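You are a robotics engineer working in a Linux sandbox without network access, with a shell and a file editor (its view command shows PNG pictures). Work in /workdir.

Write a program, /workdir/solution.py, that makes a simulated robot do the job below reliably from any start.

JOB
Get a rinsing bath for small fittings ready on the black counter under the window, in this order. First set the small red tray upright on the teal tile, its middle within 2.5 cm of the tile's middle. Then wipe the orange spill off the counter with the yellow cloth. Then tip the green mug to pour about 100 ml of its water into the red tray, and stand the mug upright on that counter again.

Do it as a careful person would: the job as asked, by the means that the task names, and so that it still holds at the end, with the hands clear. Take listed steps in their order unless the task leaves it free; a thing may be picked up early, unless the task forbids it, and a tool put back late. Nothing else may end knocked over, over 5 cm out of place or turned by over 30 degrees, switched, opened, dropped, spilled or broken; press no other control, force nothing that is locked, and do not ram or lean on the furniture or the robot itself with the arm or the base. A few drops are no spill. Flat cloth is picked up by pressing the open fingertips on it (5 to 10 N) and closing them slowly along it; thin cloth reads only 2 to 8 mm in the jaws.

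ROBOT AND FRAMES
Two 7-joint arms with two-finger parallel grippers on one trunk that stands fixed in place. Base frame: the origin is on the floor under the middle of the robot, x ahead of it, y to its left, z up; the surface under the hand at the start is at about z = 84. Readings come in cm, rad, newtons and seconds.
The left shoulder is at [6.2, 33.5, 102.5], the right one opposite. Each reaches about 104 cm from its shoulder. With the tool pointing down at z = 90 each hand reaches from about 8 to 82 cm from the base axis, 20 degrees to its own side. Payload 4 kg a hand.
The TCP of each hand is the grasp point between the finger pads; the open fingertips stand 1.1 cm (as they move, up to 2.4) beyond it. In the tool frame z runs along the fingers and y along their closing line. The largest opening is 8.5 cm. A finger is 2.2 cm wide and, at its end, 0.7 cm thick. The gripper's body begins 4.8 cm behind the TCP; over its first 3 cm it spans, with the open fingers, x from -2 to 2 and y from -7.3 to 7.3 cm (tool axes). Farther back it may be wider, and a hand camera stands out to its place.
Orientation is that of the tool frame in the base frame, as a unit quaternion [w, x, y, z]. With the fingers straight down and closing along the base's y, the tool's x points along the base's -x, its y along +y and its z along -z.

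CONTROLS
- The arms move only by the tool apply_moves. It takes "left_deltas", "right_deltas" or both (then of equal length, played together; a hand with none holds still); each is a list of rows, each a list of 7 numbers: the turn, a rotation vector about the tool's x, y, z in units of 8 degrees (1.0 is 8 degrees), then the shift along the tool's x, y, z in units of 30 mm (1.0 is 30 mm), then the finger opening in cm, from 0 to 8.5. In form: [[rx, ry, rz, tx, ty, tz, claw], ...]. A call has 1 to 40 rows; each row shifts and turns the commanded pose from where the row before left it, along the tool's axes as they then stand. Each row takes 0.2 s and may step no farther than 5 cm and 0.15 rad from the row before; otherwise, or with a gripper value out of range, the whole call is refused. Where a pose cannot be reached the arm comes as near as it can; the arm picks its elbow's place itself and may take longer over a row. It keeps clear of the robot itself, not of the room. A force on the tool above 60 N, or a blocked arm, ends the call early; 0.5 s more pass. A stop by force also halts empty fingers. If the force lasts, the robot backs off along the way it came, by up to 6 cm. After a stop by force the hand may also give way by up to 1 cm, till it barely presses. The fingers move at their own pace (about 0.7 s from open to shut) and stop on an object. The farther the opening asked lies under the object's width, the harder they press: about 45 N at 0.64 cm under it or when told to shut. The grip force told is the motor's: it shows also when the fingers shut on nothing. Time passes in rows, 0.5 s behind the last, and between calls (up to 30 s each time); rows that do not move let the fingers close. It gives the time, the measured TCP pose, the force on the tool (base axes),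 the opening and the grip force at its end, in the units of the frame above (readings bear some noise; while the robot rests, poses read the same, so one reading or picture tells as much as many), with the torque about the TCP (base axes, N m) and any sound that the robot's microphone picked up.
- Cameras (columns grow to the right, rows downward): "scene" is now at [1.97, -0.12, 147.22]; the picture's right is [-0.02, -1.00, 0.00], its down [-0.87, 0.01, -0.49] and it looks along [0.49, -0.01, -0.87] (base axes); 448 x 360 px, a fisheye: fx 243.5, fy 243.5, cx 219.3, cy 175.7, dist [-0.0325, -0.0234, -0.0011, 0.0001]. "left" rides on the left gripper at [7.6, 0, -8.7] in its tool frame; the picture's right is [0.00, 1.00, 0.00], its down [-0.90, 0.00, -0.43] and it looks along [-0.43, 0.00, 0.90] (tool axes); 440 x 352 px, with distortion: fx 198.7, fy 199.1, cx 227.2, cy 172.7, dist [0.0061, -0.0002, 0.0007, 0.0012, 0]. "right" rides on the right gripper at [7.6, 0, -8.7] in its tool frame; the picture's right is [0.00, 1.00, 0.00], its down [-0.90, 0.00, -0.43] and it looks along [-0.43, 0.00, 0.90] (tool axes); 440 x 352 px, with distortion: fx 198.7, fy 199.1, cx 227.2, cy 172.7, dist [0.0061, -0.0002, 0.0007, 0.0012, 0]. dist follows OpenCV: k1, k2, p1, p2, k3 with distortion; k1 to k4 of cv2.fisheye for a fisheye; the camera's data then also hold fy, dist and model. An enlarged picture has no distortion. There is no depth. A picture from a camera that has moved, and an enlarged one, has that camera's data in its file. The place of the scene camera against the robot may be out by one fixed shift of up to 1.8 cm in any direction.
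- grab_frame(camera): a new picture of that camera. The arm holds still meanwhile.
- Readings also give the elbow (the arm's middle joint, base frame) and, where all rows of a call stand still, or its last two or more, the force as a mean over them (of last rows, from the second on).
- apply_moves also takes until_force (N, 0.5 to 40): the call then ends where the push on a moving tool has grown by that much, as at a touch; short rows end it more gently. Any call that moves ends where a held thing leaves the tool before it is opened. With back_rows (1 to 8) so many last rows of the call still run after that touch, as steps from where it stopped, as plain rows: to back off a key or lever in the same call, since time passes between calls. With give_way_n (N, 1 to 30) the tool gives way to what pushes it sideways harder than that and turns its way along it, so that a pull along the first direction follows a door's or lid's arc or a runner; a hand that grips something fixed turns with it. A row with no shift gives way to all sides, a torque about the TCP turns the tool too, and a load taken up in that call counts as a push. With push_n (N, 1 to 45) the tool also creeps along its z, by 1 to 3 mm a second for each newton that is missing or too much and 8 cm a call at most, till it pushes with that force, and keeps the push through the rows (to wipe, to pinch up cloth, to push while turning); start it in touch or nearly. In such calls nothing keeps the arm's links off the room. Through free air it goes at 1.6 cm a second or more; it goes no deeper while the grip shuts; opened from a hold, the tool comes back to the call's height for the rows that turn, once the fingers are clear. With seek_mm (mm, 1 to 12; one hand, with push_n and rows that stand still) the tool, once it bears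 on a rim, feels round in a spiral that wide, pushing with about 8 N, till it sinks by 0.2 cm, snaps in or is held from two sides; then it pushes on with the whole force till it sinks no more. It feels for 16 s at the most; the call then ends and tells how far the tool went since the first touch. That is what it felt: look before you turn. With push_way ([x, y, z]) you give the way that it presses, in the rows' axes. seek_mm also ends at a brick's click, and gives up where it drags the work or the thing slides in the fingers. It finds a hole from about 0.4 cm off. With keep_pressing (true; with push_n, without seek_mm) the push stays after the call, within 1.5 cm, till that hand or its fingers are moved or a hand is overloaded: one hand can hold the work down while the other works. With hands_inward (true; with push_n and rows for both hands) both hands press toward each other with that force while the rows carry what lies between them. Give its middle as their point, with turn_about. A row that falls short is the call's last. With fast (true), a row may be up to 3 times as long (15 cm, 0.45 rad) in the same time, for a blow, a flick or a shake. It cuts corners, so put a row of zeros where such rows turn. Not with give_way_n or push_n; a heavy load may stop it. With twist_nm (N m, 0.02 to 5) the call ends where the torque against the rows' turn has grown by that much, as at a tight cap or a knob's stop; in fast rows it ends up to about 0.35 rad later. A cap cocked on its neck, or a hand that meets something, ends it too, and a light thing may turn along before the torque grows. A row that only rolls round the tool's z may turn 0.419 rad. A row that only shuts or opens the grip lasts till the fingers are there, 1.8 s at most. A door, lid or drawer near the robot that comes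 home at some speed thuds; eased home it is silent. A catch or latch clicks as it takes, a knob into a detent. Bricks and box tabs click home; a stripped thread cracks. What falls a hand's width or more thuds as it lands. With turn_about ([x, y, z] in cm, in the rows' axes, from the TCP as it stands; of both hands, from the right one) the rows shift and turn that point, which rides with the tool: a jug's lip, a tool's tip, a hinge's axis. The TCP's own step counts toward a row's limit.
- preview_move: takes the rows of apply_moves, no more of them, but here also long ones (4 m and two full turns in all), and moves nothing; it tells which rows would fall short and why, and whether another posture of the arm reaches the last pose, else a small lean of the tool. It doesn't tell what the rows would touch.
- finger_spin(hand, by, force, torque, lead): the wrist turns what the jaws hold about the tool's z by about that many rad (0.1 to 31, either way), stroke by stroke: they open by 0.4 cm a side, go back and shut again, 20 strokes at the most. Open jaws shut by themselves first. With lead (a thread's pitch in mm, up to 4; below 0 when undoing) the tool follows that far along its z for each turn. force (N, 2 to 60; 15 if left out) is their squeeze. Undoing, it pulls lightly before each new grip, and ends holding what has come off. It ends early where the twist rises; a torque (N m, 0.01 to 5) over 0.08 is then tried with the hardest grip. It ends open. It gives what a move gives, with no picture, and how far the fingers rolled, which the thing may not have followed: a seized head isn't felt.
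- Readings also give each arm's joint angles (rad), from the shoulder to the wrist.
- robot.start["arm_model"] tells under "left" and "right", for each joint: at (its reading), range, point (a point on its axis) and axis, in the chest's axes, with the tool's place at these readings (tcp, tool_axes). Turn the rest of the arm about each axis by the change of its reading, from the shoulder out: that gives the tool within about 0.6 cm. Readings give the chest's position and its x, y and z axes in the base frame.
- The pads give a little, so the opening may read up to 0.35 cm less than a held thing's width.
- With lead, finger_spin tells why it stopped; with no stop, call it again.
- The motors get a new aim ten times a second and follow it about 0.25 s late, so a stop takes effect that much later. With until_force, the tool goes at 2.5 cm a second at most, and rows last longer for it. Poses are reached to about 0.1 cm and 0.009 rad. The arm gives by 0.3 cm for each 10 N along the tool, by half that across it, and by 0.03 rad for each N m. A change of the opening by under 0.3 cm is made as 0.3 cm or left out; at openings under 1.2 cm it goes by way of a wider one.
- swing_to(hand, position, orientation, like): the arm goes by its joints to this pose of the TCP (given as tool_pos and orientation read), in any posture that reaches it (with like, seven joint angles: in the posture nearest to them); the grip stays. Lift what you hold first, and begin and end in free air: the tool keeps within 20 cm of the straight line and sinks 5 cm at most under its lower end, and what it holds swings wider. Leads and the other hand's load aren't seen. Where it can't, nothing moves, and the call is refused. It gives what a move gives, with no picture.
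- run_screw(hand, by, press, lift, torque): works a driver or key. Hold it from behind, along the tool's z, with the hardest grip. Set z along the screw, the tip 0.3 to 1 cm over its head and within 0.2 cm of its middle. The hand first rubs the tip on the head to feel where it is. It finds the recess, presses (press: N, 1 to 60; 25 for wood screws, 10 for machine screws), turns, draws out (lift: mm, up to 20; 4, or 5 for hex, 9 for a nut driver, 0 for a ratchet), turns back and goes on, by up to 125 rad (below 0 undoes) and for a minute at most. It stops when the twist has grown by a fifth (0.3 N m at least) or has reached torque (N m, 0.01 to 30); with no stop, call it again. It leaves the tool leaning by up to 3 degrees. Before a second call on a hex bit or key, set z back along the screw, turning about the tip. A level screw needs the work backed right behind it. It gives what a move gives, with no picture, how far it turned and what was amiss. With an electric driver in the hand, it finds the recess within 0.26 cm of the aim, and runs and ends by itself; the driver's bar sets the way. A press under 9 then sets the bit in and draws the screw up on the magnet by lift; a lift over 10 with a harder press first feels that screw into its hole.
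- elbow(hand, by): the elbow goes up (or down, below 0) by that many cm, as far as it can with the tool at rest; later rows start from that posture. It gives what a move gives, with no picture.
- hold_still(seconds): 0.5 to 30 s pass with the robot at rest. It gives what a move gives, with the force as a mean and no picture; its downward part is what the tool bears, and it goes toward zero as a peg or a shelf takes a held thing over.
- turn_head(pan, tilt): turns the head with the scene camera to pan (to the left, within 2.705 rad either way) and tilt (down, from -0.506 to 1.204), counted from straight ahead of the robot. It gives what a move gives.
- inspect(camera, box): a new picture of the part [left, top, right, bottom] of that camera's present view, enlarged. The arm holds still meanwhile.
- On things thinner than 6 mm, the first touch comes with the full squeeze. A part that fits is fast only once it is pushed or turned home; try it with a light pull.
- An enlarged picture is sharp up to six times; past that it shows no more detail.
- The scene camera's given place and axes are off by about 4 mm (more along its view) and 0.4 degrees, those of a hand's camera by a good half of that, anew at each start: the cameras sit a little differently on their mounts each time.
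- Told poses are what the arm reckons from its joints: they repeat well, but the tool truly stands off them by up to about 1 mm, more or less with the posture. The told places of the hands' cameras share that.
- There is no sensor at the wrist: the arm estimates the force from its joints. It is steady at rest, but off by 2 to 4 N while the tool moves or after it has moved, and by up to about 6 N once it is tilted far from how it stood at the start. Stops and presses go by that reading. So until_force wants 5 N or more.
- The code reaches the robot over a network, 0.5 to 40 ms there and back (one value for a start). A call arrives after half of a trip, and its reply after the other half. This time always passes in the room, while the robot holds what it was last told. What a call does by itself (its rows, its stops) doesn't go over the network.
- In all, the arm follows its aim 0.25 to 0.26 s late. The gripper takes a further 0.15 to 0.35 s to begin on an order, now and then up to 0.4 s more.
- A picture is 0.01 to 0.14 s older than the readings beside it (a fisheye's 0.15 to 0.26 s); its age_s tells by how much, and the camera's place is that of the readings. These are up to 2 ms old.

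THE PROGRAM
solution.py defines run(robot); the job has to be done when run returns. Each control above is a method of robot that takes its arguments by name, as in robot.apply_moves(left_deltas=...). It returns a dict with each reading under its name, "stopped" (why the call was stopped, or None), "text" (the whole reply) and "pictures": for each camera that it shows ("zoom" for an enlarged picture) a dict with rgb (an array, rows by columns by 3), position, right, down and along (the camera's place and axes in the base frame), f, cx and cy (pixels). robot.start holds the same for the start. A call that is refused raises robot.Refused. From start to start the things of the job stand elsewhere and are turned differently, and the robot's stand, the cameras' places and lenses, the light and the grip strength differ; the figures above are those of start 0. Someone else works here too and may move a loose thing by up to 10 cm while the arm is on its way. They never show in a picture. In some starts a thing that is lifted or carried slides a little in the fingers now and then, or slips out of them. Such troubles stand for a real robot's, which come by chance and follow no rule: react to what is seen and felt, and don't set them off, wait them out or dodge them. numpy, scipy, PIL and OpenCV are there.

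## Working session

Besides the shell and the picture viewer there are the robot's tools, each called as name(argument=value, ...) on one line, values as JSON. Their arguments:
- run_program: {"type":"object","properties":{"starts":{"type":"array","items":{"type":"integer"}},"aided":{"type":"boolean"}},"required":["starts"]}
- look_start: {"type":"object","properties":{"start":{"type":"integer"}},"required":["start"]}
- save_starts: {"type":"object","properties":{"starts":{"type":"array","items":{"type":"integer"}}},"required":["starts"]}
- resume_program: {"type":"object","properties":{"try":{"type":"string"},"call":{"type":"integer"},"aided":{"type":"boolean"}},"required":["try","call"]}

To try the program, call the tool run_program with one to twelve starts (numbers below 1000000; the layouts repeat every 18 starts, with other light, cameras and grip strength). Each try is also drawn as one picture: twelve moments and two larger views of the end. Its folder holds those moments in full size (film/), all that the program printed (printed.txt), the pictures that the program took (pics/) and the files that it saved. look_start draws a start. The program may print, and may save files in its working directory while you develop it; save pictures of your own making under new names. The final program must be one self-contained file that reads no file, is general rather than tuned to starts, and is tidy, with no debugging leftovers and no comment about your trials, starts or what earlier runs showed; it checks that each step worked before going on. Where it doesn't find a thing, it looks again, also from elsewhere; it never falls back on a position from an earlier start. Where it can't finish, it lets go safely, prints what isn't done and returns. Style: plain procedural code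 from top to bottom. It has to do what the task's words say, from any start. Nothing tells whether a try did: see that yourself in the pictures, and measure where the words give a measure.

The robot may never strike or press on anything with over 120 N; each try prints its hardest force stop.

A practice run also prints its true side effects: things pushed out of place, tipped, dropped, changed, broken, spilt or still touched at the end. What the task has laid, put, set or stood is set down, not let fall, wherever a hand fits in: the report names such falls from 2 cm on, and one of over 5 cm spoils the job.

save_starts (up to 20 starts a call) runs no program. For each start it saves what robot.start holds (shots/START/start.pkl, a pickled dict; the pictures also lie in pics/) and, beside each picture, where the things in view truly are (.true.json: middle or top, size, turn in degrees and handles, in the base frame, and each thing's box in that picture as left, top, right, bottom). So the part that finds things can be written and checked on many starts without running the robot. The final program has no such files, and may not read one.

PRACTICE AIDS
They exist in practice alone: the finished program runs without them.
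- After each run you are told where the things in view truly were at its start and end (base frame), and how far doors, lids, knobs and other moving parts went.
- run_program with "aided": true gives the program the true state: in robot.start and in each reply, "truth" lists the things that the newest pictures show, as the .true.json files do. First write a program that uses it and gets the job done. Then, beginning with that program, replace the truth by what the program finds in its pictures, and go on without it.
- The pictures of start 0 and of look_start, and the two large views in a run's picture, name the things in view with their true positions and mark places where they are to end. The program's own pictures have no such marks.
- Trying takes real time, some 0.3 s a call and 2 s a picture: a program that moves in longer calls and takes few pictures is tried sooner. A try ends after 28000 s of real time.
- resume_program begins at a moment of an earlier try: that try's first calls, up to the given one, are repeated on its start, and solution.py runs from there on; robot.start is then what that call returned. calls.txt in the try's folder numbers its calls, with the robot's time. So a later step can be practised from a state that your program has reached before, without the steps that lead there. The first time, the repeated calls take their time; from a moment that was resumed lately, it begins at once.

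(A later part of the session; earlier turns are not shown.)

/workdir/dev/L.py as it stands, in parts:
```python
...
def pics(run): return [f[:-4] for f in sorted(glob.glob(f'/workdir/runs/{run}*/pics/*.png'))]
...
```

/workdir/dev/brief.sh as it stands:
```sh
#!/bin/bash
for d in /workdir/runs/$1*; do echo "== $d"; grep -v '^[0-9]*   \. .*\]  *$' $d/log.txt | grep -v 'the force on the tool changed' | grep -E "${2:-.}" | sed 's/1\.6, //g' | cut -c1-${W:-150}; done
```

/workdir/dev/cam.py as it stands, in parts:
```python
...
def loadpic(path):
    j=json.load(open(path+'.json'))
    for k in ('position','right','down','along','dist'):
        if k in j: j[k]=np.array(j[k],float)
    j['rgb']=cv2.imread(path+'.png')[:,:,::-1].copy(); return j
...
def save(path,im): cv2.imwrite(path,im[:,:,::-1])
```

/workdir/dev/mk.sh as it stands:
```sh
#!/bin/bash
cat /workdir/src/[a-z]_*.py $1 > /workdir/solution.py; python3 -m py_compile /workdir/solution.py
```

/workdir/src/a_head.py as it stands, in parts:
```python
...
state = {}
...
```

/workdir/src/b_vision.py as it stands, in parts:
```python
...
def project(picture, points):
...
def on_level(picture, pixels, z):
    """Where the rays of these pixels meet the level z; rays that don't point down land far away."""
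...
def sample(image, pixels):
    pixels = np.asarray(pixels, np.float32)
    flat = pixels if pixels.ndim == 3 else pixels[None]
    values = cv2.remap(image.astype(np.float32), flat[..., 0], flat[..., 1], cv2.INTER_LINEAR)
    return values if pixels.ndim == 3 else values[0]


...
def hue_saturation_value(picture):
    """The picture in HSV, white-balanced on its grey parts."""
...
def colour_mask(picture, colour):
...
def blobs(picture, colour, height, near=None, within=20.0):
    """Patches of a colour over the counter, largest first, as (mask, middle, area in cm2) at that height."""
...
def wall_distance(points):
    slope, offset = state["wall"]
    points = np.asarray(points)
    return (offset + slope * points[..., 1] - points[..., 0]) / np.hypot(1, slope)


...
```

```bash
cd /workdir && cat src/f_mug.py src/g_wipe.py src/x_debug.py src/z_run.py
```

```text
# ---------------------------------------------------------------- the mug

def mug_grasp(azimuth, side, lean):
    """Tool pose in the mug's frame that pinches the rim at this angle from the handle."""
    outward, toward = heading(azimuth), azimuth + side * np.pi / 2
    height = MUG_HEIGHT + 0.2 - 1.7 * np.cos(lean) + 1.95 * np.sin(lean)
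    position = (MUG_RIM - 0.3) * outward + height * UP - np.sin(lean) * heading(toward)
    return position, turn(MUG_TAPER * np.cross(UP, outward)) @ leaning_tool(toward, lean)


def tipped_mug(tray, way, azimuth, tilt):
    """Pose of the mug tipped toward a way, its lip past the tray's middle and its wall just over the near rim.

    The lip is opposite the grasp, which lies at this azimuth from the handle."""
    slope = max(tilt, 0.0) + MUG_TAPER
    drop = min(MUG_HEIGHT * np.cos(slope), (LIP_PAST_MIDDLE + TRAY_RIM_HALF[0]) / np.tan(slope))
    clearance = np.interp(tilt, [0.6, 0.95], [SLIDE_ROOM, RIM_CLEARANCE])
    lip = on_counter(tray, TILE_HEIGHT + TRAY_HEIGHT + clearance + max(drop, 1.0)) + LIP_PAST_MIDDLE * heading(way)
    axes = turn(tilt * np.cross(UP, heading(way))) @ turn((way + np.pi - azimuth) * UP)
    return lip - axes @ (MUG_HEIGHT * UP - MUG_RIM * heading(azimuth)), axes


def pour_options(tray):
    """Ways of pouring along the tray's length, as (cost, hand, way, side, lean)."""
    options = []
    for hand, flip, side, lean in itertools.product(SIDE, (0, np.pi), (1, -1), rad([0, 10, 20, 27])):
        way, grasp = tray[2] + flip, mug_grasp(0.0, side, lean)
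        costs = [strain(hand, compose(tipped_mug(tray, way, 0.0, tilt), grasp)) for tilt in rad([0, 40, 78])]
        options.append((np.mean(costs) + (lean / 0.4) ** 2, hand, way, side, lean))
    return options


def plan_pour(mug, tray):
    """Grasps of the mug where it stands that serve for pouring, as (cost, hand, way, azimuth, grasp), best first."""
    plans = []
    for cost, hand, way, side, lean in pour_options(tray):
        if cost == np.inf:
            continue
        for azimuth in rad([sign * angle for sign in (1, -1) for angle in range(40, 121, 10)]):
            grasp = mug_grasp(azimuth, side, lean)
            pick = compose(standing(mug), grasp)
            turning = wrap(way + np.pi - azimuth - mug[2])
            total = cost + max(strain(hand, pick), strain(hand, hovering(pick))) + 0.3 * turning ** 2
            if total < np.inf and abs(turning) < 2.6:
                plans.append((total, len(plans), hand, way, azimuth, grasp))
    return [(plan[0], *plan[2:]) for plan in sorted(plans)]


def free_spots(mug, tray, clutter, keep_off):
    """Places on the bare counter from which the mug is easy to pour, as (cost, place), best first."""
    spots = np.array(list(itertools.product(np.arange(30.0, 90.0, 3.0), np.arange(-60.0, 61.0, 3.0))))
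    room = nearest(spots, np.vstack([clutter, keep_off]))
    free = (room > 9.5) & (wall_distance(spots) > 13) & (wall_distance(spots) < COUNTER_DEPTH - 10)
    pourer, costs = shoulder(min(pour_options(tray))[1]), []
    for spot, room in zip(spots[free], room[free]):
        way = np.linspace(mug[:2], spot, 12)[2:]
        crossing = np.mean(nearest(way, clutter) < 8) + np.mean(box_distance(tray, TRAY_RIM_HALF, on_counter(way)) < 9)
        stretch = max(0, gap(spot, pourer) - 57, 38 - gap(spot, pourer))
        costs.append((stretch / 4) ** 2 + (gap(spot, tray) / 25) ** 2 + (gap(spot, mug) / 30) ** 2 + max(0, 13 - room)
                     + 8 * crossing)
    return [(costs[n], spots[free][n]) for n in np.argsort(costs)]


def plan_shift(mug, tray, spots):
    """Ways of moving the mug to one of some free spots, as (hand, grasp, goal), best first."""
    way = min(pour_options(tray))[2]
    picks = []
    for hand, side, angle in itertools.product(SIDE, (1, -1), range(40, 321, 10)):
        for lean in rad([10, 20, 27, 34, 40, 45, 50, 54, 58]):
            grasp = mug_grasp(rad(angle), side, lean)
            pick = compose(standing(mug), grasp)
            cost = max(strain(hand, pick), strain(hand, hovering(pick))) + (lean / 0.3) ** 2
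            if cost < np.inf:
                picks.append((cost, len(picks), hand, grasp))
    plans = []
    for (cost, _, hand, grasp), (spot_cost, spot) in itertools.product(sorted(picks)[:8], spots[:60:2]):
        for turning in rad([0, -25, 25, -50, 50]):
            goal = np.array([*spot, mug[2] + turning])
            handle_off = abs(abs(wrap(goal[2] - way - np.pi)) - rad(80))
            total = (cost + spot_cost + strain(hand, compose(standing(goal, 2.0), grasp)) + 0.5 * turning ** 2
                     + max(0, handle_off - 0.6))
            if total < np.inf:
                plans.append((total, len(plans), hand, grasp, goal))
    return [plan[2:] for plan in sorted(plans)]


def mug_route(start, end, clutter):
    """Poses of the upright mug from over one pose to over another: low over the bare counter, higher near things."""
    route = []
    for share in np.linspace(0, 1, int(gap(start[0], end[0]) / 2) + 2):
        position, axes = between(start, end, share)
        near = np.interp(np.linalg.norm((clutter - position)[:, :2], axis=1), [MUG_RIM + 2.0, MUG_RIM + 6.0], [1, 0])
        extra = np.max(near * (clutter[:, 2] - COUNTER_Z + SLIDE_ROOM - CARRY_HEIGHT))
        route.append((on_counter(position, CARRY_HEIGHT + extra), axes))
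    return route


def held_mug(hand, grasp):
    return compose(tool_pose(hand), inverse(grasp))


def carry(robot, hand, grasp, poses):
    return move(robot, hand, [compose(pose, grasp) for pose in poses], step=2.2, turn_step=0.09) and still_held(hand)


def slide_now(robot, hand, grasp):
    """How far the mug has slid down in the fingers, by the hand's camera; a lot if it doesn't show where it should."""
    slide = fit_slide(snapshot(robot, hand), tool_pose(hand), grasp) if still_held(hand) else None
    truth("mug")
    return 3.0 if slide is None else slide


def carry_watching(robot, hand, grasp, route):
    """Lift the upright mug a little and carry it on in stages. Gives the grasp as it is then, or None if it is loose."""
    at_rest, slide = min(slide_now(robot, hand, grasp), 0.8), 0.0
    lift = on_counter(route[0][0], CARRY_HEIGHT), route[0][1]
    for stage in [[lift]] + [route[first:first + 6] for first in range(0, len(route), 6)]:
        if not carry(robot, hand, raised(grasp, slide), stage):
            return None
        slide = max(0.0, slide_now(robot, hand, grasp) - at_rest)
        if slide > 1.2:
            return None
    return raised(grasp, slide)


def stand_mug(robot, hand, grasp, origin, clutter):
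    """Set the mug down on the first bare place on the way back to where it stood. Gives where it is to be expected."""
    position, axes = held_mug(hand, grasp)
    route = mug_route(standing([*position[:2], bearing(axes[:, 0])]), standing(origin), clutter)
    places = np.array([pose[0] for pose in route])
    bare = (nearest(places, clutter) > 9) & (wall_distance(places) < COUNTER_DEPTH - 10)
    if still_held(hand) and not bare[0] and gap(position, origin) > 2:
        slide = max(0.0, slide_now(robot, hand, grasp) + 0.5)
        route = route[:bare.argmax() + 3] if bare.any() else route
        route.append((on_counter(route[-1][0], CARRY_HEIGHT), route[-1][1]))
        carry(robot, hand, grasp, [raised(pose, slide) for pose in route])
    position, axes = held_mug(hand, grasp)
    put_down(robot)
    return np.array([position[0], position[1], bearing(axes[:, 0])])


def look_at_mug(robot, mug, hand=None):
    mug = look_from_above(robot, hand or best_viewer(mug), mug, MUG_HEIGHT, find_mug, "the green mug")
    debug("mug", mug)
    truth("mug")
    return mug


def look_for_clutter(robot):
    """Points that the other things cover, by the head's camera."""
    return survey(robot, find_clutter, "the things on the counter")


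def shift_mug(robot, mug, tray, keep_off):
    """Move the mug to a free spot near the tray, away from some points. Gives where it is to be expected afterwards."""
    clutter = look_for_clutter(robot)
    for hand, grasp, goal in plan_shift(mug, tray, free_spots(mug, tray, clutter, keep_off))[:300:10]:
        pick = compose(standing(mug), grasp)
        route = mug_route(standing(mug), standing(goal), clutter)
        if can_follow(robot, hand, [hovering(pick), pick, *[compose(pose, grasp) for pose in route[::3] + route[-1:]]]):
            break
    else:
        raise RuntimeError("the mug is out of reach")
    debug("shift plan", hand, grasp[0], np.degrees(np.arccos(-grasp[1][2, 2])), goal, [round(p[0][2] - 84, 1) for p in route])
    mug, held = approach_and_grip(robot, hand, grasp, mug, 0.0, find_mug, 2 * np.pi)
    if not held:
        return mug
    carry_watching(robot, hand, grasp, mug_route(standing(mug), standing(goal), clutter))
    return stand_mug(robot, hand, grasp, mug, clutter)


def measure_water(robot, hand, mug):
    """The water in the standing mug in ml, from enlarged pictures of the hand's camera."""
    for attempt in range(4):
        if view_from_above(robot, hand, on_counter(mug, MUG_HEIGHT), attempt):
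            water = gauge_mug(enlarged(robot, hand, snapshot(robot, hand), around(mug, MUG_RIM + 1.2, MUG_HEIGHT)), mug)
            if water is not None:
                return water
    return None


def tip_mug(robot, hand, grasp, tray, way, azimuth, onset, end):
    """Tip the mug over the tray till the water has run down to the lip, and right it. True if it got to pour."""
    def tipped(tilts):
        return [tipped_mug(tray, way, azimuth, tilt) for tilt in tilts]

    def tray_in_place():
        return stays_within(snapshot(robot, hand), "red", placed(standing(tray, TILE_HEIGHT), TRAY_SHAPE))

    short = onset - rad(9)
    ready = (tray_in_place() is not False and carry(robot, hand, grasp, tipped(np.linspace(0, short, 14)))
             and tray_in_place())
    if ready:
        carry(robot, hand, grasp, tipped([*np.linspace(short, end, int(np.ceil((end - short) / 0.04)) + 1), *[end] * 18]))
        truth("mug")
    if still_held(hand):
        tilt = np.arccos(held_mug(hand, grasp)[1][2, 2].clip(max=1))
        back = np.clip([tilt - 0.11, tilt - 0.22, *[tilt - 0.28] * 8], 0, None)
        move(robot, hand, [compose(pose, grasp) for pose in tipped(back)], turn_step=0.148)
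        carry(robot, hand, grasp, tipped([*np.linspace(back[-1], 0, 14), *[0] * 5]))
    return ready


def pour_water(robot, tray):
    """Gives the ml that went into the tray."""
    mug = survey(robot, find_mug, "the green mug")
    full, tipped_to, brimming = None, None, BRIMMING_TILT
    for attempt in range(10):
        mug = look_at_mug(robot, mug)
        plans = plan_pour(mug, tray)
        debug("pour plans", [round(p[0], 1) for p in plans[:3]], min(pour_options(tray)))
        handy = plans and plans[0][0] < min(pour_options(tray))[0] + 4 + 2 * attempt
        water = measure_water(robot, best_viewer(mug), mug) if handy or full is not None else None
        if water is None:
            mug = shift_mug(robot, mug, tray, around(mug, 0.0))
            continue
        if tipped_to is None:
            full = water
        debug("WATER", full, water, full - water, tipped_to and np.degrees(tipped_to))
        if full - water > WANTED_ML - NEAR_ENOUGH_ML:
            return full - water
        if tipped_to is not None:
            brimming = np.clip(tipped_to - tilt_keeping(water), 0.0, 2 * BRIMMING_TILT)
        if not handy:
            mug = shift_mug(robot, mug, tray, around(mug, 0.0))
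            continue
        clutter = look_for_clutter(robot)
        for _, hand, way, azimuth, grasp in plans[:40:4]:
            pick = compose(standing(mug), grasp)
            tipping = [compose(tipped_mug(tray, way, azimuth, tilt), grasp) for tilt in rad([0, 25, 50, 80])]
            if can_follow(robot, hand, [hovering(pick), pick, *tipping]):
                break
        debug("pour plan", hand, np.degrees([way, azimuth, np.arccos(-grasp[1][2, 2])]))
        mug, held = approach_and_grip(robot, hand, grasp, mug, 0.0, find_mug, 2 * np.pi)
        if not held:
            continue
        route = mug_route(standing(mug), tipped_mug(tray, way, azimuth, 0.0), clutter)
        end = tilt_keeping(full - WANTED_ML) + brimming
        firm = carry_watching(robot, hand, grasp, route)
        poured = firm and tip_mug(robot, hand, firm, tray, way, azimuth, tilt_keeping(water), end)
        mug = stand_mug(robot, hand, grasp, mug, clutter)
        if poured:
            tipped_to = end
        else:
            tray, _ = set_tray_on_tile(robot, 2.0)
    raise RuntimeError("the tray hasn't got its 100 ml")


# ---------------------------------------------------------------- the spill

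def zigzag(stain, way, tile, keep_off):
    """Lanes across a stain, one after the other along a way, that keep the fingers this far off the tile."""
    axes = turn(way * UP)
    local = stain @ axes
    low, high = local[:, 0].min() - 1.0, local[:, 0].max()
    points = []
    for n, along in enumerate(np.linspace(low, high, int(np.ceil((high - low) / 2.2)) + 1)):
        near = local[np.abs(local[:, 0] - along) < 2.5, 1]
        if len(near):
            points += [axes @ [along, y, COUNTER_Z] for y in np.linspace(near.min() - 1.2, near.max() + 1.2, 8)[::(-1) ** n]]
    points = placed(inverse(standing(tile)), points)
    edge = np.clip(points, [-TILE_HALF[0], -TILE_HALF[1], 0], [*TILE_HALF, 0])
    distance = np.linalg.norm(points - edge, axis=1, keepdims=True)
    points = edge + (points - edge) * np.maximum(1, keep_off / (distance + 1e-6))
    return placed(standing(tile), points[distance[:, 0] > 0.1])


def hull_points(points):
    return points[cv2.convexHull(points[:, :2].astype(np.float32), returnPoints=False)[:, 0]]


def plan_wipe(cloth, lanes, home, tray, tile, mug):
    """Choices of hand, pinching point and tool axes, best first, with which hand and cloth keep clear of other things."""
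    middle, rim, corners = middle_of(cloth), hull_points(cloth)[:, :2].astype(np.float32), hull_points(lanes)
    inset = np.array([cv2.pointPolygonTest(rim, (x, y), True) for x, y, _ in cloth])
    inner = cloth[inset >= min(5.5, inset.max() - 1.0)]
    pinches = []
    for point in inner[::max(1, len(inner) // 90)]:
        trail = 0.9 * (cloth[::max(1, len(cloth) // 150)] - point)
        swept = (trail[:, None] + np.vstack([corners, (point + lanes[0]) / 2])).reshape(-1, 3)
        brushing = (np.mean(box_distance(tray, TRAY_RIM_HALF, swept) < 1.0) + np.mean(mug_distance(mug, swept) < 1.0) / 3
                    + np.mean(box_distance(tile, TILE_HALF, swept) < 0.0) / 3)
        pinches.append((300 * brushing + (gap(point, middle) / 8) ** 2 + gap(point, lanes[0]) / 6, len(pinches), point))
    plans = []
    for hand, swing, lean in itertools.product(SIDE, rad(np.arange(-90, 91, 22.5)), rad([0, 9, 16])):
        axes = leaning_tool(bearing(lanes[0] - shoulder(hand)) + swing, lean)
        wiping = [(corner + 2.5 * UP, axes) for corner in [home, *corners]]
        cost = max(strain(hand, pose) for pose in wiping) + (lean / 0.15) ** 2
        for pinch_cost, _, point in sorted(pinches)[:16:2] if cost < np.inf else []:
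            pinching = point + 1.2 * UP, axes
            room = min(hand_room(pose, mug) for pose in wiping + along_route([pinching, wiping[1], wiping[0]], 5))
            total = cost + pinch_cost + max(strain(hand, pinching), strain(hand, raised(pinching, 6.0))) + max(0, 5 - room)
            if total < np.inf and room > 2.5:
                plans.append((total, len(plans), hand, point, axes))
    return [plan[2:] for plan in sorted(plans)]


def pressing(hand):
    return {"push_n": CLOTH_PRESS, "push_way": (tool_pose(hand)[1].T @ -UP).tolist()}


def pinch_cloth(robot, hand, point, axes):
    """Press the open fingertips on the cloth and close them along it; true if it is held, just off the counter."""
    if not bring(robot, hand, (point + 3.5 * UP, axes), 8.5):
        return False
    if lower_to_touch(robot, hand, (point + 0.2 * UP, axes)):
        state["held"] = hand, tool_pose(hand)
        play(robot, hand, [[0] * 6 + [float(opening)] for opening in [*np.linspace(8.2, 0, 16), 0, 0, 0]], **pressing(hand))
        move(robot, hand, [raised(tool_pose(hand), 1.2)])
        if still_held(hand):
            return True
        release_cloth(robot)
    return False


def drag_cloth(robot, hand, points):
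    position, axes = tool_pose(hand)
    return move(robot, hand, [(np.array([p[0], p[1], position[2]]), axes) for p in points], step=2.0) and still_held(hand)


def rub(robot, hand, lanes):
    """Press the cloth on the counter along the lanes; true if it is still held, just off the counter again."""
    if not (drag_cloth(robot, hand, lanes[:1]) and lower_to_touch(robot, hand, raised(tool_pose(hand), -3.0))):
        return False
    position, axes = tool_pose(hand)
    done = move(robot, hand, [(np.array([p[0], p[1], position[2]]), axes) for p in lanes[1:]], step=2.0, **pressing(hand))
    move(robot, hand, [raised(tool_pose(hand), 1.2)])
    return done and still_held(hand)


def release_cloth(robot):
    hand, _ = state["held"]
    set_jaws(robot, hand, 1.5, 3.0, 4.5, 6.0)
    state["held"] = None
    move(robot, hand, [raised(tool_pose(hand), 4.0)], 8.5, step=1.0)
    rise(robot, hand)


def look_for_stains(robot, hand, spill, cloth):
    """What is left of the spill, or None."""
    for hand in (hand, other(hand)):
        if view_from_above(robot, hand, middle_of(spill)):
            return find_stains(snapshot(robot, hand), spill, cloth)
    raise RuntimeError("can't get a close look at the wiped place")


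def wipe_spill(robot, tray, tile):
    """Wipe until no stain shows, and leave the cloth where it lay."""
    cloth = survey(robot, find_cloth, "the yellow cloth")
    spill = survey(robot, find_spill, "the orange spill")
    viewer = best_viewer(middle_of(cloth))
    spill = stain = look_from_above(robot, viewer, middle_of(spill), 0.0, find_spill, "the orange spill")
    home, rounds = None, 0
    for _ in range(7):
        mug = survey(robot, find_mug, "the green mug")
        if path_distance(middle_of(cloth), middle_of(spill), mug) < 28:
            mug = look_at_mug(robot, mug)
        cloth = look_from_above(robot, viewer, middle_of(cloth), 0.0, find_cloth, "the yellow cloth")
        goal = middle_of(cloth) if home is None else home
        way = bearing(middle_of(spill) - goal)
        lanes = goal[None] if stain is None else zigzag(stain, way, tile, 2.4 if rounds else 4.5)
        plans = plan_wipe(cloth, lanes, goal, tray, tile, mug) if mug_distance(mug, lanes).min() > 6.5 else []
        debug("spill", middle_of(spill), len(spill) / 4, "cloth", middle_of(cloth), len(cloth) / 4, "plans", len(plans))
        if not plans:
            shift_mug(robot, mug, tray, np.vstack([around(middle_of(spill), radius) for radius in (7.0, 14.0)]))
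            continue
        hand, point, axes = plans[0]
        offset = point - middle_of(cloth)
        debug("wipe plan", hand, offset, axes[:, 0], axes[:, 2])
        if not pinch_cloth(robot, hand, point, axes):
            continue
        home = goal
        if stain is not None:
            rub(robot, hand, lanes)
            rounds += 1
        if still_held(hand):
            drag_cloth(robot, hand, [home - 0.2 * offset, home + 0.8 * offset])
        left_at = tool_pose(hand)[0] - offset
        release_cloth(robot)
        cloth = look_from_above(robot, viewer, left_at, 0.0, find_cloth, "the yellow cloth")
        debug("cloth back", middle_of(cloth) - home, len(cloth) / 4)
        truth("polishing cloth")
        stain = look_for_stains(robot, viewer, spill, cloth)
        debug("stains", None if stain is None else (middle_of(stain), len(stain) / 16))
        if stain is None and gap(middle_of(cloth), home) < 3.5:
            return
    raise RuntimeError("some of the spill is left" if stain is not None else "the cloth isn't back in its place")


import pickle
LOG = []
def debug(*a):
    np.set_printoptions(precision=2, suppress=True, linewidth=200, legacy="1.25")
    LOG.append("%.0f " % state.get("reply", {}).get("clock", 0) + " ".join(("%.2f" % x if isinstance(x, float) else str(x)) for x in a))
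    if "reply" in state: open("log.txt", "w").write("\n".join(LOG) + "\n")
def trace(h, r):
    state["calls"] = state.get("calls", 0) + 1
    debug("  .", h, r[h + "_tool_pos"], "F", r[h + "_contact_force"], "w", r[h + "_gripper_width"], r[h + "_gripper_force"], "q", np.round(r[h + "_joint angles"], 1).tolist(),
          "STOP " + r["stopped"][:150] if r["stopped"] else "", [(k, r[k]) for k in r if "reach" in k or "sound" in k or "hear" in k] or "")
def truth(*names):
    for o in state["reply"].get("truth", []):
        if o["name"] in names:
            c = np.array(o["centre"], float)
            if o["name"] == "mug": c[:2] += 2.15 * heading(rad(o["yaw"]))[:2]
            debug("   true", o["name"], c, o.get("yaw"), o.get("tilt"), o.get("lies_open", ""))
def stash(**k):
    pickle.dump((k, {a: b for a, b in state.items() if a != "reply"}), open("stash.pkl", "wb")); debug("stash")


def run(robot):
    state.update(reply=robot.start, parked=set(), unwound=set(), head=None, held=None,
                 claw={hand: 8.5 for hand in SIDE})
    try:
        state["wall"] = survey(robot, find_wall, "the back of the counter")
        debug("wall", state["wall"])
        tray, tile = set_tray_on_tile(robot, 1.2)
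        wipe_spill(robot, tray, tile)
        tray, tile = set_tray_on_tile(robot, 2.0)
        print("poured", pour_water(robot, tray))
        set_tray_on_tile(robot, 2.2)
        for hand in SIDE:
            park(robot, hand)
        snapshot(robot, "scene")
    except Exception:
        import traceback; debug(traceback.format_exc()); print("FAILED")
```

```bash
cd /workdir && grep -v '^[0-9]*   \. ' runs/015_start24/log.txt | cut -c1-160 | tail -n 150 | head -n 110; ls runs/015_start24 runs/015_start24/pics | head -100
```

```text
303 tray [ 42.27 -37.36  -1.32] tile [ 41.9  -37.23   1.07]
303    true tag tray [ 42.1 -37.4  86.6] -75.00 0 
303    true wall tile [ 41.8 -37.4  84.4] -119.00 0 
306 mug [ 60.65 -21.54  -2.2 ]
306    true mug [ 60.69 -21.48  90.  ] 53.00 0 
306 pour plans [0.1, 0.1, 0.2] (0.11458192947761141, 'right', 1.8254092852163635, 1, 0.0)
306 gauge [-0.03 -0.   -0.05] 1.00
306 water 4.79 72 72 [-0.04  0.03]
306 WATER 228.46 228.46 0.00 None
310 pour plan right [104.59  50.     3.58]
314 hover sees [ 60.73 -21.58  -2.25] [ 60.65 -21.54  -2.2 ]
318 grasp fit [ 0.22 -0.  ] 0.83
318    true mug [ 60.82 -21.71  90.  ] 52.00 0 
319 grasp fit [ 1.99 -0.  ] 0.83
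319    true mug [ 60.83 -21.74  90.  ] 55.00 0 
330 tray [ 42.26 -37.34  -1.32] tile [ 41.9  -37.26   1.07]
330    true tag tray [ 42.1 -37.4  86.6] -75.00 0 
330    true wall tile [ 41.8 -37.4  84.4] -119.00 0 
333 mug [ 60.7  -21.63  -2.15]
333    true mug [ 60.7  -21.62  90.  ] 56.00 0 
333 pour plans [0.1, 0.1, 0.2] (0.11444821824736708, 'right', 1.8253242919996415, 1, 0.0)
334 gauge [-0.02 -0.02 -0.06] 1.00
334 water 4.78 72 72 [-0.03  0.03]
334 WATER 227.91 227.91 0.00 None
338 pour plan right [104.58  40.     3.58]
342 hover sees [ 60.79 -21.72  -2.2 ] [ 60.7  -21.63  -2.15]
346 grasp fit [0.32 0.01] 0.83
346    true mug [ 60.99 -21.78  90.  ] 53.00 0 
347 grasp fit [0.32 0.01] 0.79
347    true mug [ 60.99 -21.78  91.7 ] 53.00 1 
350 grasp fit [0.44 0.  ] 0.75
350    true mug [ 54.03 -29.04  97.8 ] 55.00 1 
351 grasp fit [0.26 0.01] 0.71
351    true mug [ 46.01 -37.56  97.8 ] 59.00 1 
352    true mug [ 43.14 -40.62  97.8 ] 61.00 1 
352    true mug [ 43.14 -40.62  97.8 ] 61.00 1 
371 tray [ 42.25 -37.36  -1.32] tile [ 41.89 -37.24   1.07]
371    true tag tray [ 42.1 -37.4  86.6] -75.00 0 
371    true wall tile [ 41.8 -37.4  84.4] -119.00 0 
374 mug [ 61.04 -21.9   -2.25]
374    true mug [ 61.08 -21.95  90.  ] 50.00 0 
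374 pour plans [0.1, 0.1, 0.2] (0.11458637834332665, 'right', 1.8252836729137165, 1, 0.0)
375 gauge [ 0.   -0.03 -0.05] 1.00
375 water 4.79 72 72 [-0.03  0.03]
375 WATER 228.45 228.45 0.00 None
379 pour plan right [104.58  50.     3.58]
382 hover sees [ 61.1 -22.   -2.3] [ 61.04 -21.9   -2.25]
387 grasp fit [0.37 0.  ] 0.83
387    true mug [ 61.18 -22.05  90.  ] 50.00 0 
388 grasp fit [0.4  0.01] 0.83
388    true mug [ 61.11 -22.18  91.5 ] 49.00 1 
391 grasp fit [2.51 0.04] 0.79
391    true mug [ 54.5  -29.22  95.6 ] 56.00 2 
391 grasp fit [2.59 0.05] 0.75
391    true mug [ 54.5  -29.22  95.6 ] 56.00 2 
406 tray [ 42.25 -37.36  -1.32] tile [ 41.91 -37.25   1.07]
406    true tag tray [ 42.1 -37.4  86.6] -75.00 0 
406    true wall tile [ 41.8 -37.4  84.4] -119.00 0 
408 mug [ 61.58 -22.22  -2.25]
408    true mug [ 61.65 -22.23  90.  ] 51.00 0 
408 pour plans [0.1, 0.1, 0.2] (0.1150968217240469, 'right', 1.826459772583684, 1, 0.0)
409 gauge [-0.05  0.02 -0.05] 1.00
409 water 4.80 72 72 [-0.03  0.03]
409 WATER 229.12 229.12 0.00 None
413 pour plan right [104.65  50.     3.58]
416 hover sees [ 61.66 -22.29  -2.3 ] [ 61.58 -22.22  -2.25]
421 grasp fit [ 0.36 -0.01] 0.83
421    true mug [ 61.62 -22.41  90.  ] 52.00 0 
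422 grasp fit [ 0.47 -0.02] 0.83
422    true mug [ 61.62 -22.41  91.5 ] 52.00 1 
424 grasp fit [ 0.43 -0.02] 0.79
424    true mug [ 55.06 -28.96  97.9 ] 54.00 0 
426 grasp fit [ 0.36 -0.01] 0.83
426    true mug [ 47.07 -36.8   97.7 ] 57.00 1 
428    true mug [ 43.11 -40.56  97.8 ] 59.00 1 
428    true mug [ 43.11 -40.56  97.8 ] 59.00 1 
447 tray [ 42.25 -37.33  -1.32] tile [ 41.9  -37.23   1.07]
447    true tag tray [ 42.1 -37.4  86.6] -75.00 0 
447    true wall tile [ 41.8 -37.4  84.4] -119.00 0 
450 mug [ 61.6  -22.48  -2.25]
450    true mug [ 61.62 -22.51  90.  ] 52.00 0 
450 pour plans [0.1, 0.1, 0.2] (0.11456614896267191, 'right', 1.8258610551051877, 1, 0.0)
452 gauge [-0.04 -0.01 -0.04] 1.00
452 water 4.77 72 72 [-0.03  0.03]
452 WATER 227.26 227.26 0.00 None
456 pour plan right [104.61  50.     3.58]
459 hover sees [ 61.69 -22.59  -2.25] [ 61.6  -22.48  -2.25]
464 grasp fit [ 0.23 -0.01] 0.83
464    true mug [ 61.75 -22.73  90.  ] 51.00 0 
465 grasp fit [0.29 0.  ] 0.83
465    true mug [ 61.65 -22.63  91.6 ] 51.00 0 
468 grasp fit [ 0.33 -0.01] 0.83
468    true mug [ 54.52 -29.61  98.  ] 52.00 0 
470 grasp fit [ 0.24 -0.01] 0.83
470    true mug [ 45.96 -37.76  97.9 ] 54.00 1 
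471    true mug [ 43.13 -40.64  97.8 ] 55.00 1 
471    true mug [ 43.13 -40.64  97.8 ] 55.00 1 
490 tray [ 42.22 -37.35  -1.32] tile [ 41.86 -37.27   1.07]
490    true tag tray [ 42.1 -37.4  86.6] -75.00 0 
490    true wall tile [ 41.8 -37.4  84.4] -119.00 0 
493 mug [ 61.67 -22.66  -2.25]
493    true mug [ 61.65 -22.73  90.  ] 51.00 0 
493 pour plans [0.1, 0.1, 0.2] (0.11375687406901909, 'right', 1.8232880687710264, 1, 0.0)
494 gauge [-0.03 -0.03 -0.03] 1.00
494 water 4.78 72 72 [-0.03  0.03]
494 WATER 227.71 227.71 0.00 None
499 pour plan right [104.47  50.     3.58]
502 hover sees [ 61.72 -22.74  -2.3 ] [ 61.67 -22.66  -2.25]
508 grasp fit [ 0.37 -0.  ] 0.83
508    true mug [ 61.62 -23.01  90.  ] 52.00 0 
runs/015_start24:
calls.txt
film
film.png
log.txt
pics
printed.txt
solution.py

runs/015_start24/pics:
000_left.json
000_left.png
000_right.json
000_right.png
000_scene.json
000_scene.png
007_scene.json
007_scene.png
008_scene.json
008_scene.png
009_scene.json
009_scene.png
010_scene.json
010_scene.png
013_right.json
013_right.png
017_right.json
017_right.png
020_right.json
020_right.png
024_scene.json
024_scene.png
025_zoom.json
025_zoom.png
029_right.json
029_right.png
035_scene.json
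035_scene.png
036_zoom.json
036_zoom.png
045_right.json
045_right.png
046_right.json
046_right.png
053_scene.json
053_scene.png
054_scene.json
054_scene.png
057_left.json
057_left.png
061_scene.json
061_scene.png
064_right.json
064_right.png
070_left.json
070_left.png
074_scene.json
074_scene.png
078_right.json
078_right.png
082_right.json
082_right.png
084_right.json
084_right.png
087_right.json
087_right.png
089_right.json
089_right.png
098_scene.json
098_scene.png
101_left.json
101_left.png
122_left.json
122_left.png
126_left.json
126_left.png
129_scene.json
129_scene.png
130_scene.json
130_scene.png
131_scene.json
131_scene.png
134_right.json
134_right.png
135_right.json
135_right.png
138_scene.json
138_scene.png
141_right.json
141_right.png
144_right.json
144_right.png
145_zoom.json
145_zoom.png
148_scene.json
148_scene.png
152_right.json
152_right.png
155_right.json
155_right.png
```

```bash
cd /workdir && dev/mk.sh; diff runs/015_start24/solution.py solution.py; grep -c stays runs/015_start24/log.txt; grep -n -B3 -A12 '^352' runs/015_start24/log.txt | cut -c1-220 | head -50
```

```text
0
265-351   . right [46.85, -42.11, 102.36] F [1.6, -0.3, -2.5] w 0.37 18.00 q [-0.6, 0.3, -0.4, 1.6, 0.1, 1.3, 0.4]  
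266-351 grasp fit [0.26 0.01] 0.71
267-351    true mug [ 46.01 -37.56  97.8 ] 59.00 1 
268:352   . right [44.23, -45.01, 102.3] F [0.9, -0.2, -2.2] w 0.37 18.20 q [-0.7, 0.3, -0.4, 1.6, 0.1, 1.3, 0.5]  
269:352    true mug [ 43.14 -40.62  97.8 ] 61.00 1 
270:352    true mug [ 43.14 -40.62  97.8 ] 61.00 1 
271-357   . right [61.18, -26.4, 99.67] F [-0.5, -1.0, -3.3] w 0.37 18.50 q [-0.1, 0.7, -0.4, 1.1, 0.2, 1.4, -0.2]  
272-361   . right [61.22, -26.5, 94.52] F [0.5, -0.2, -0.6] w 0.37 18.50 q [-0.1, 0.7, -0.4, 1.2, 0.2, 1.2, -0.2] STOP stopped in row 20 (right hand): the force on the tool changed by as much as was asked; the commanded 
273-363   . right [61.23, -26.5, 94.54] F [0.0, -0.1, 1.1] w 3.20 0.00 q [-0.1, 0.7, -0.4, 1.2, 0.2, 1.2, -0.2]  
274-364   . right [61.24, -26.51, 99.53] F [-0.5, 0.0, -1.5] w 3.20 0.10 q [-0.1, 0.7, -0.4, 1.1, 0.2, 1.4, -0.2]  
275-365   . right [61.16, -26.51, 102.96] F [-0.2, -0.9, 0.6] w 3.20 0.10 q [-0.1, 0.6, -0.4, 1.1, 0.2, 1.5, -0.2]  
276-367   . right [46.49, -42.77, 108.73] F [0.1, -1.4, 0.3] w 8.51 0.00 q [-0.4, 0.2, -0.3, 1.5, 0.0, 1.4, -0.2]  
277-368   . right [31.57, -58.94, 114.49] F [-0.4, -2.0, -1.3] w 8.51 0.00 q [-0.8, 0.0, 0.0, 1.5, -0.0, 1.5, 0.0]  
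278-371   . right [37.55, -37.17, 103.84] F [-0.9, -1.4, 0.6] w 8.51 0.00 q [-0.5, -0.3, -0.3, 2.2, -0.2, 0.8, 0.2]  
279-371 tray [ 42.25 -37.36  -1.32] tile [ 41.89 -37.24   1.07]
280-371    true tag tray [ 42.1 -37.4  86.6] -75.00 0 
281-371    true wall tile [ 41.8 -37.4  84.4] -119.00 0 
282-374   . right [55.89, -22.77, 103.98] F [-1.7, -1.1, 0.6] w 8.51 0.10 q [-0.3, 0.3, -0.6, 1.7, 0.2, 0.8, -0.2]  
```

```bash
cd /workdir && cat dev/at.py dev/L.py; python3 dev/at.py 015_start24:right:351 015_start24:right:352.5; grep -m1 wall runs/015_start24/log.txt; grep -n "grab_frame" runs/015_start24/calls.txt | awk '$0 ~ /35[0-3]\./' | head
```

```text
# at.py run:camera:time ... -> sheet of the pictures nearest to those robot times
import sys,glob,json
from PIL import Image, ImageDraw
def find(run,cam,t):
    d=sorted(glob.glob('/workdir/runs/'+run+'*'))[-1]
    calls=[l.split() for l in open(d+'/calls.txt') if l[0].isdigit()]
    times=[float(c[1]) for c in calls if c[3] in('grab_frame','inspect')]
    fs=[f for f in sorted(glob.glob(d+'/pics/*.png')) if not f.split('/')[-1].startswith('000')]
    assert len(fs)==len(times),(len(fs),len(times))
    return min([(abs(tt-t),-i,f) for i,(tt,f) in enumerate(zip(times,fs)) if f.endswith(cam+'.png')])[2]
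if __name__=='__main__':
    a=sys.argv[1:]; W=Image.new('RGB',(448*min(3,len(a)),360*((len(a)+2)//3)))
    for k,x in enumerate(a):
        r,c,t=x.split(':'); f=find(r,c,float(t)); print(f)
        im=Image.open(f).convert('RGB'); im.thumbnail((448,360)); ImageDraw.Draw(im).text((3,3),x,fill=(255,255,0)); W.paste(im,(448*(k%3),360*(k//3)))
    W.save('/workdir/viz/t.png')
import glob, pickle, json
for f in sorted(glob.glob('/workdir/src/[a-y]_*.py')): exec(compile(open(f).read(),f,'exec'))
from cam import loadpic, overlay, save
np.set_printoptions(precision=2,suppress=True,linewidth=170)
def pics(run): return [f[:-4] for f in sorted(glob.glob(f'/workdir/runs/{run}*/pics/*.png'))]
def debug(*a): print(*a)
/workdir/runs/015_start24/pics/320_right.png
/workdir/runs/015_start24/pics/323_right.png
18 wall (-0.009999999999999731, 96.5)
292:292 351.5 s grab_frame
294:294 352.4 s grab_frame
295:295 352.5 s grab_frame
```

View /workdir/viz/t.png

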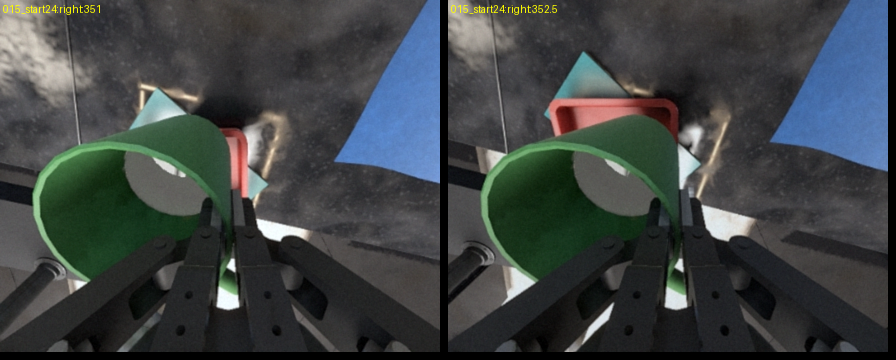

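```bash
cd /workdir/dev && cat > t6.py <<'E'
exec(open('L.py').read())
state['wall']=(-0.01,96.5)
for n in ('320','323'):
    p=loadpic(f'/workdir/runs/015_start24/pics/{n}_right')
    print(n,[(b[1],round(b[2]),round(float(wall_distance(b[1])),1)) for b in blobs(p,'green',6.0)][:3])
    m=colour_mask(p,'green'); r,c=np.nonzero(m); print(wall_distance(on_level(p,np.column_stack([c,r]).astype(float),90).mean(axis=0)))
E
python3 t6.py; cd ..; for s in 27 17 15 29; do W=140 dev/brief.sh 015_start$s 'WATER|pour plan |shift plan|grasp fit \[ ?[1-9]|stains|cloth back|stays|wipe plan'; done
```

```text
320 [(array([ 34.85, -28.12,  90.  ]), 394, 61.9)]
59.74611892381771
323 []
63.08099513086087
== /workdir/runs/015_start27
109 wipe plan left [-3.87 -4.37  0.  ] [ 0.85 -0.53  0.  ] [ 0. -0. -1.]
152 cloth back [0.62 0.63 0.  ] 470.00
154 stains None
173 WATER 200.20 200.20 0.00 None
178 pour plan right [269.18 -50.    27.22]
196 grasp fit [1.04 0.15] 0.58
198 grasp fit [1.   0.16] 0.54
202 stays 6768 [-3.67 -0.78 -0.16  0.05]
228 WATER 200.20 118.95 81.25 74.10
232 pour plan right [ 89.18 110.     3.58]
247 stays 1880 [-0.7  -0.18 -0.04  0.06]
251 stays 3137 [-0.95 -0.32 -0.1   0.09]
277 WATER 200.20 85.39 114.81 76.05
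== /workdir/runs/015_start17
76 shift plan right [-3.38  3.28 11.27] 20.30 [ 63.   -18.     2.79] [1.6]
113 wipe plan left [-3.02 -4.6   0.  ] [ 0.92 -0.4   0.  ] [ 0. -0. -1.]
158 cloth back [-0.66  0.88  0.  ] 429.50
160 stains None
177 WATER 224.55 224.55 0.00 None
181 pour plan right [104.31 120.     3.58]
196 stays 2350 [-1.1  -0.31 -0.11 -0.06]
199 stays 7141 [-2.67 -0.57 -0.19  0.01]
224 WATER 224.55 112.30 112.24 71.58
== /workdir/runs/015_start15
116 wipe plan left [-3.01 -5.9   0.  ] [ 0.51 -0.86  0.  ] [ 0. -0. -1.]
158 cloth back [1.56 1.81 0.  ] 412.75
161 stains None
185 WATER 217.10 217.10 0.00 None
189 pour plan right [ 59.91 120.    20.3 ]
208 stays 569 [-0.72 -0.17 -0.01 -0.01]
211 stays 8174 [-3.51 -0.56  0.03  0.33]
237 WATER 217.10 114.63 102.47 72.33
== /workdir/runs/015_start29
73 wipe plan left [-4.09 -7.08  0.  ] [ 1.   -0.02  0.  ] [ 0. -0. -1.]
118 cloth back [-1.45 -5.25  0.  ] 231.25
120 stains None
131 wipe plan left [0.88 1.83 0.  ] [0.94 0.35 0.  ] [ 0.  0. -1.]
156 cloth back [-0.46  0.26  0.  ] 229.25
158 stains None
177 WATER 210.66 210.66 0.00 None
181 pour plan right [-59.03 120.     3.58]
195 stays 2801 [-0.91 -0.    0.26  0.43]
199 stays 3565 [-2.17 -0.29  0.13  0.28]
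233 WATER 210.66 104.22 106.44 72.99
```

```bash
cd /workdir; for d in runs/01[45]*; do echo -n "$d "; grep -E 'WATER|pour plan [lr]' $d/log.txt | grep -B1 -m1 -E 'WATER [0-9.]+ [0-9.]+ [0-9.-]+ [0-9]' | tr '\n' ' '; grep BRIMMING_TILT $d/solution.py | head -1 | cut -c1-22; done
```

```text
runs/014_start1 176 pour plan right [121.49 -40.     3.58] 216 WATER 245.06 145.43 99.63 69.59 BRIMMING_TILT = 0.065 
runs/014_start10 190 pour plan right [-79.82 120.    10.61] 239 WATER 228.54 127.81 100.72 71.19 BRIMMING_TILT = 0.065 
runs/014_start11 167 pour plan right [-59.13 120.     3.58] 218 WATER 187.05 79.99 107.06 75.54 BRIMMING_TILT = 0.065 
runs/014_start13 162 pour plan right [256.09 120.    10.61] 205 WATER 200.60 109.92 90.68 74.06 BRIMMING_TILT = 0.065 
runs/014_start14 178 pour plan right [-75.73 -40.    10.61] 221 WATER 233.99 133.99 100.00 70.65 BRIMMING_TILT = 0.065 
runs/014_start16 168 pour plan right [-89.9  -90.    10.61] 211 WATER 214.54 114.83 99.70 72.59 BRIMMING_TILT = 0.065 
runs/014_start2 180 pour plan right [90.42 60.   27.22] 225 WATER 217.30 113.60 103.70 72.31 BRIMMING_TILT = 0.065 
runs/014_start5 164 pour plan right [256.13 120.    10.61] 207 WATER 189.79 98.39 91.39 75.24 BRIMMING_TILT = 0.065 
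runs/015_start12 187 pour plan right [104.73 -40.     3.58] 234 WATER 191.73 87.85 103.89 75.02 BRIMMING_TILT = 0.065 
runs/015_start14 182 pour plan right [104.39 120.    10.61] 228 WATER 234.29 133.60 100.69 70.62 BRIMMING_TILT = 0.065 
runs/015_start15 189 pour plan right [ 59.91 120.    20.3 ] 237 WATER 217.10 114.63 102.47 72.33 BRIMMING_TILT = 0.065 
runs/015_start17 181 pour plan right [104.31 120.     3.58] 224 WATER 224.55 112.30 112.24 71.58 BRIMMING_TILT = 0.065 
runs/015_start21 165 pour plan right [ -61.87 -100.     10.61] 213 WATER 206.83 116.41 90.42 73.39 BRIMMING_TILT = 0.065 
runs/015_start24 BRIMMING_TILT = 0.065 
runs/015_start27 178 pour plan right [269.18 -50.    27.22] 228 WATER 200.20 118.95 81.25 74.10 BRIMMING_TILT = 0.065 
runs/015_start28 175 pour plan right [-78.76 120.    10.61] 227 WATER 237.18 139.76 97.43 70.34 BRIMMING_TILT = 0.065 
runs/015_start29 181 pour plan right [-59.03 120.     3.58] 233 WATER 210.66 104.22 106.44 72.99 BRIMMING_TILT = 0.065 
runs/015_start4 137 pour plan right [ 60.92 -50.    10.61] 185 WATER 192.42 99.71 92.71 74.94 BRIMMING_TILT = 0.065 
runs/015_start7 166 pour plan right [118.54 -50.     3.58] 211 WATER 220.21 113.22 106.98 72.02 BRIMMING_TILT = 0.065 
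runs/015_start8 184 pour plan right [104.11 -80.    10.61] 228 WATER 245.95 148.06 97.89 69.51 BRIMMING_TILT = 0.065 
```

```bash
cd /workdir; cat dev/t5.py; cat > dev/wiped.py <<'E'
# wiped.py RUN -> top-down sheet of the stain-check pictures
import sys,re
exec(open('/workdir/dev/L.py').read())
from at import find
from PIL import Image, ImageDraw
tiles=[]
for d in sorted(glob.glob('/workdir/runs/'+sys.argv[1]+'*')):
    log=open(d+'/log.txt').read().split('\n')
    sp=[l for l in log if re.match(r'\d+ spill',l)]; st=[l for l in log if re.match(r'\d+ stains',l)]
    if not st: continue
    c=np.array([float(x) for x in re.search(r'\[(.*?)\]',sp[0]).group(1).split()])
    run=d.split('/')[-1]; t=float(st[-1].split()[0])
    calls=[l.split() for l in open(d+'/calls.txt') if l[0].isdigit()]
    times=[float(x[1]) for x in calls if x[3] in('grab_frame','inspect')]
    fs=[f for f in sorted(glob.glob(d+'/pics/*.png')) if not f.split('/')[-1].startswith('000')]
    f=min((abs(tt-t),f) for tt,f in zip(times,fs) if not f.endswith('scene.png'))[1]
    p=loadpic(f[:-4]); o=np.arange(-11,11,0.1)
    g=np.stack([c[0]-o[:,None]+0*o[None],c[1]-o[None]+0*o[:,None],np.full((220,220),84.)],-1)
    im=Image.fromarray(sample(p['rgb'],project(p,g)).astype(np.uint8)); ImageDraw.Draw(im).text((2,2),run,fill=(255,255,0)); tiles.append(im); print(f)
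W=Image.new('RGB',(222*4,222*((len(tiles)+3)//4)))
for k,im in enumerate(tiles): W.paste(im,(222*(k%4),222*(k//4)))
W.save('/workdir/viz/t.png')
E
cd dev; python3 wiped.py 015
```

```text
from L import *
from at import find
state['wall']=(0,89)
p=loadpic(pics('004')[11]); sp=on_counter(np.array([46,20.3])+ring(1,0,30)[:,:2]*np.random.rand(30,1)*4.5)
r=find_stains(p,sp,np.array([[0,0,0.]])); print(None if r is None else (r.mean(0),len(r)/16))
h=hue_saturation_value(p); u=project(p,r.mean(0)) if r is not None else None; print(u)
/workdir/runs/015_start12/pics/091_left.png
/workdir/runs/015_start14/pics/080_left.png
/workdir/runs/015_start15/pics/133_left.png
/workdir/runs/015_start17/pics/125_left.png
/workdir/runs/015_start21/pics/086_left.png
/workdir/runs/015_start24/pics/126_left.png
/workdir/runs/015_start27/pics/134_left.png
/workdir/runs/015_start28/pics/101_left.png
/workdir/runs/015_start29/pics/118_left.png
/workdir/runs/015_start4/pics/089_left.png
/workdir/runs/015_start7/pics/084_left.png
/workdir/runs/015_start8/pics/126_left.png
```

View /workdir/viz/t.png

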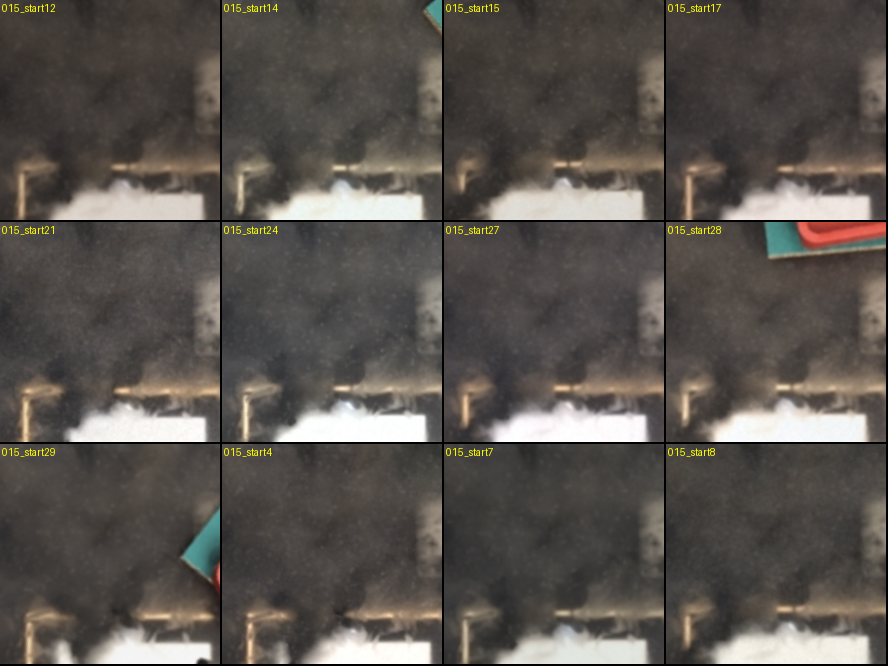

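```bash
cd /workdir/dev; cat > t7.py <<'E'
exec(open('L.py').read())
from PIL import Image
fs=pics('004'); print([f.split('/')[-1] for f in fs])
o=np.arange(-11,11,0.05); c=[46,20.3]
g=np.stack([c[0]-o[:,None]+0*o[None],c[1]-o[None]+0*o[:,None],np.full((len(o),)*2,84.)],-1)
ims=[]
for f in (fs[11],'/workdir/runs/015_start27/pics/134_left'):
    p=loadpic(f)
    if '015' in f:
        import re
        l=[l for l in open('/workdir/runs/015_start27/log.txt') if re.match(r'\d+ spill',l)][0]; print(l)
        c=np.array([float(x) for x in re.search(r'\[(.*?)\]',l).group(1).split()])
        g=np.stack([c[0]-o[:,None]+0*o[None],c[1]-o[None]+0*o[:,None],np.full((len(o),)*2,84.)],-1)
    px=project(p,g); hsv=hue_saturation_value(p)
    rgb=cv2.cvtColor(hsv,cv2.COLOR_HSV2RGB); w=sample(rgb[...,0]-rgb[...,2],px)
    ims.append(np.hstack([sample(p['rgb'],px),np.repeat(np.clip(w*255/0.15,0,255)[...,None],3,-1)]).astype(np.uint8))
    print(np.percentile(w[140:300,140:300],[50,90,99,100]))
Image.fromarray(np.vstack(ims)).save('/workdir/viz/t.png')
E
python3 t7.py
```

```text
['000_left', '000_right', '000_scene', '008_zoom', '009_left', '011_zoom', '013_zoom', '017_zoom', '019_zoom', '021_zoom', '022_left', '025_zoom']
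[-0.08 -0.05  0.12  0.14]
109 spill [50.48  0.04 84.  ] 62.00 cloth [60.94 25.32 84.  ] 659.25 plans 216

[0.   0.01 0.03 0.05]
```

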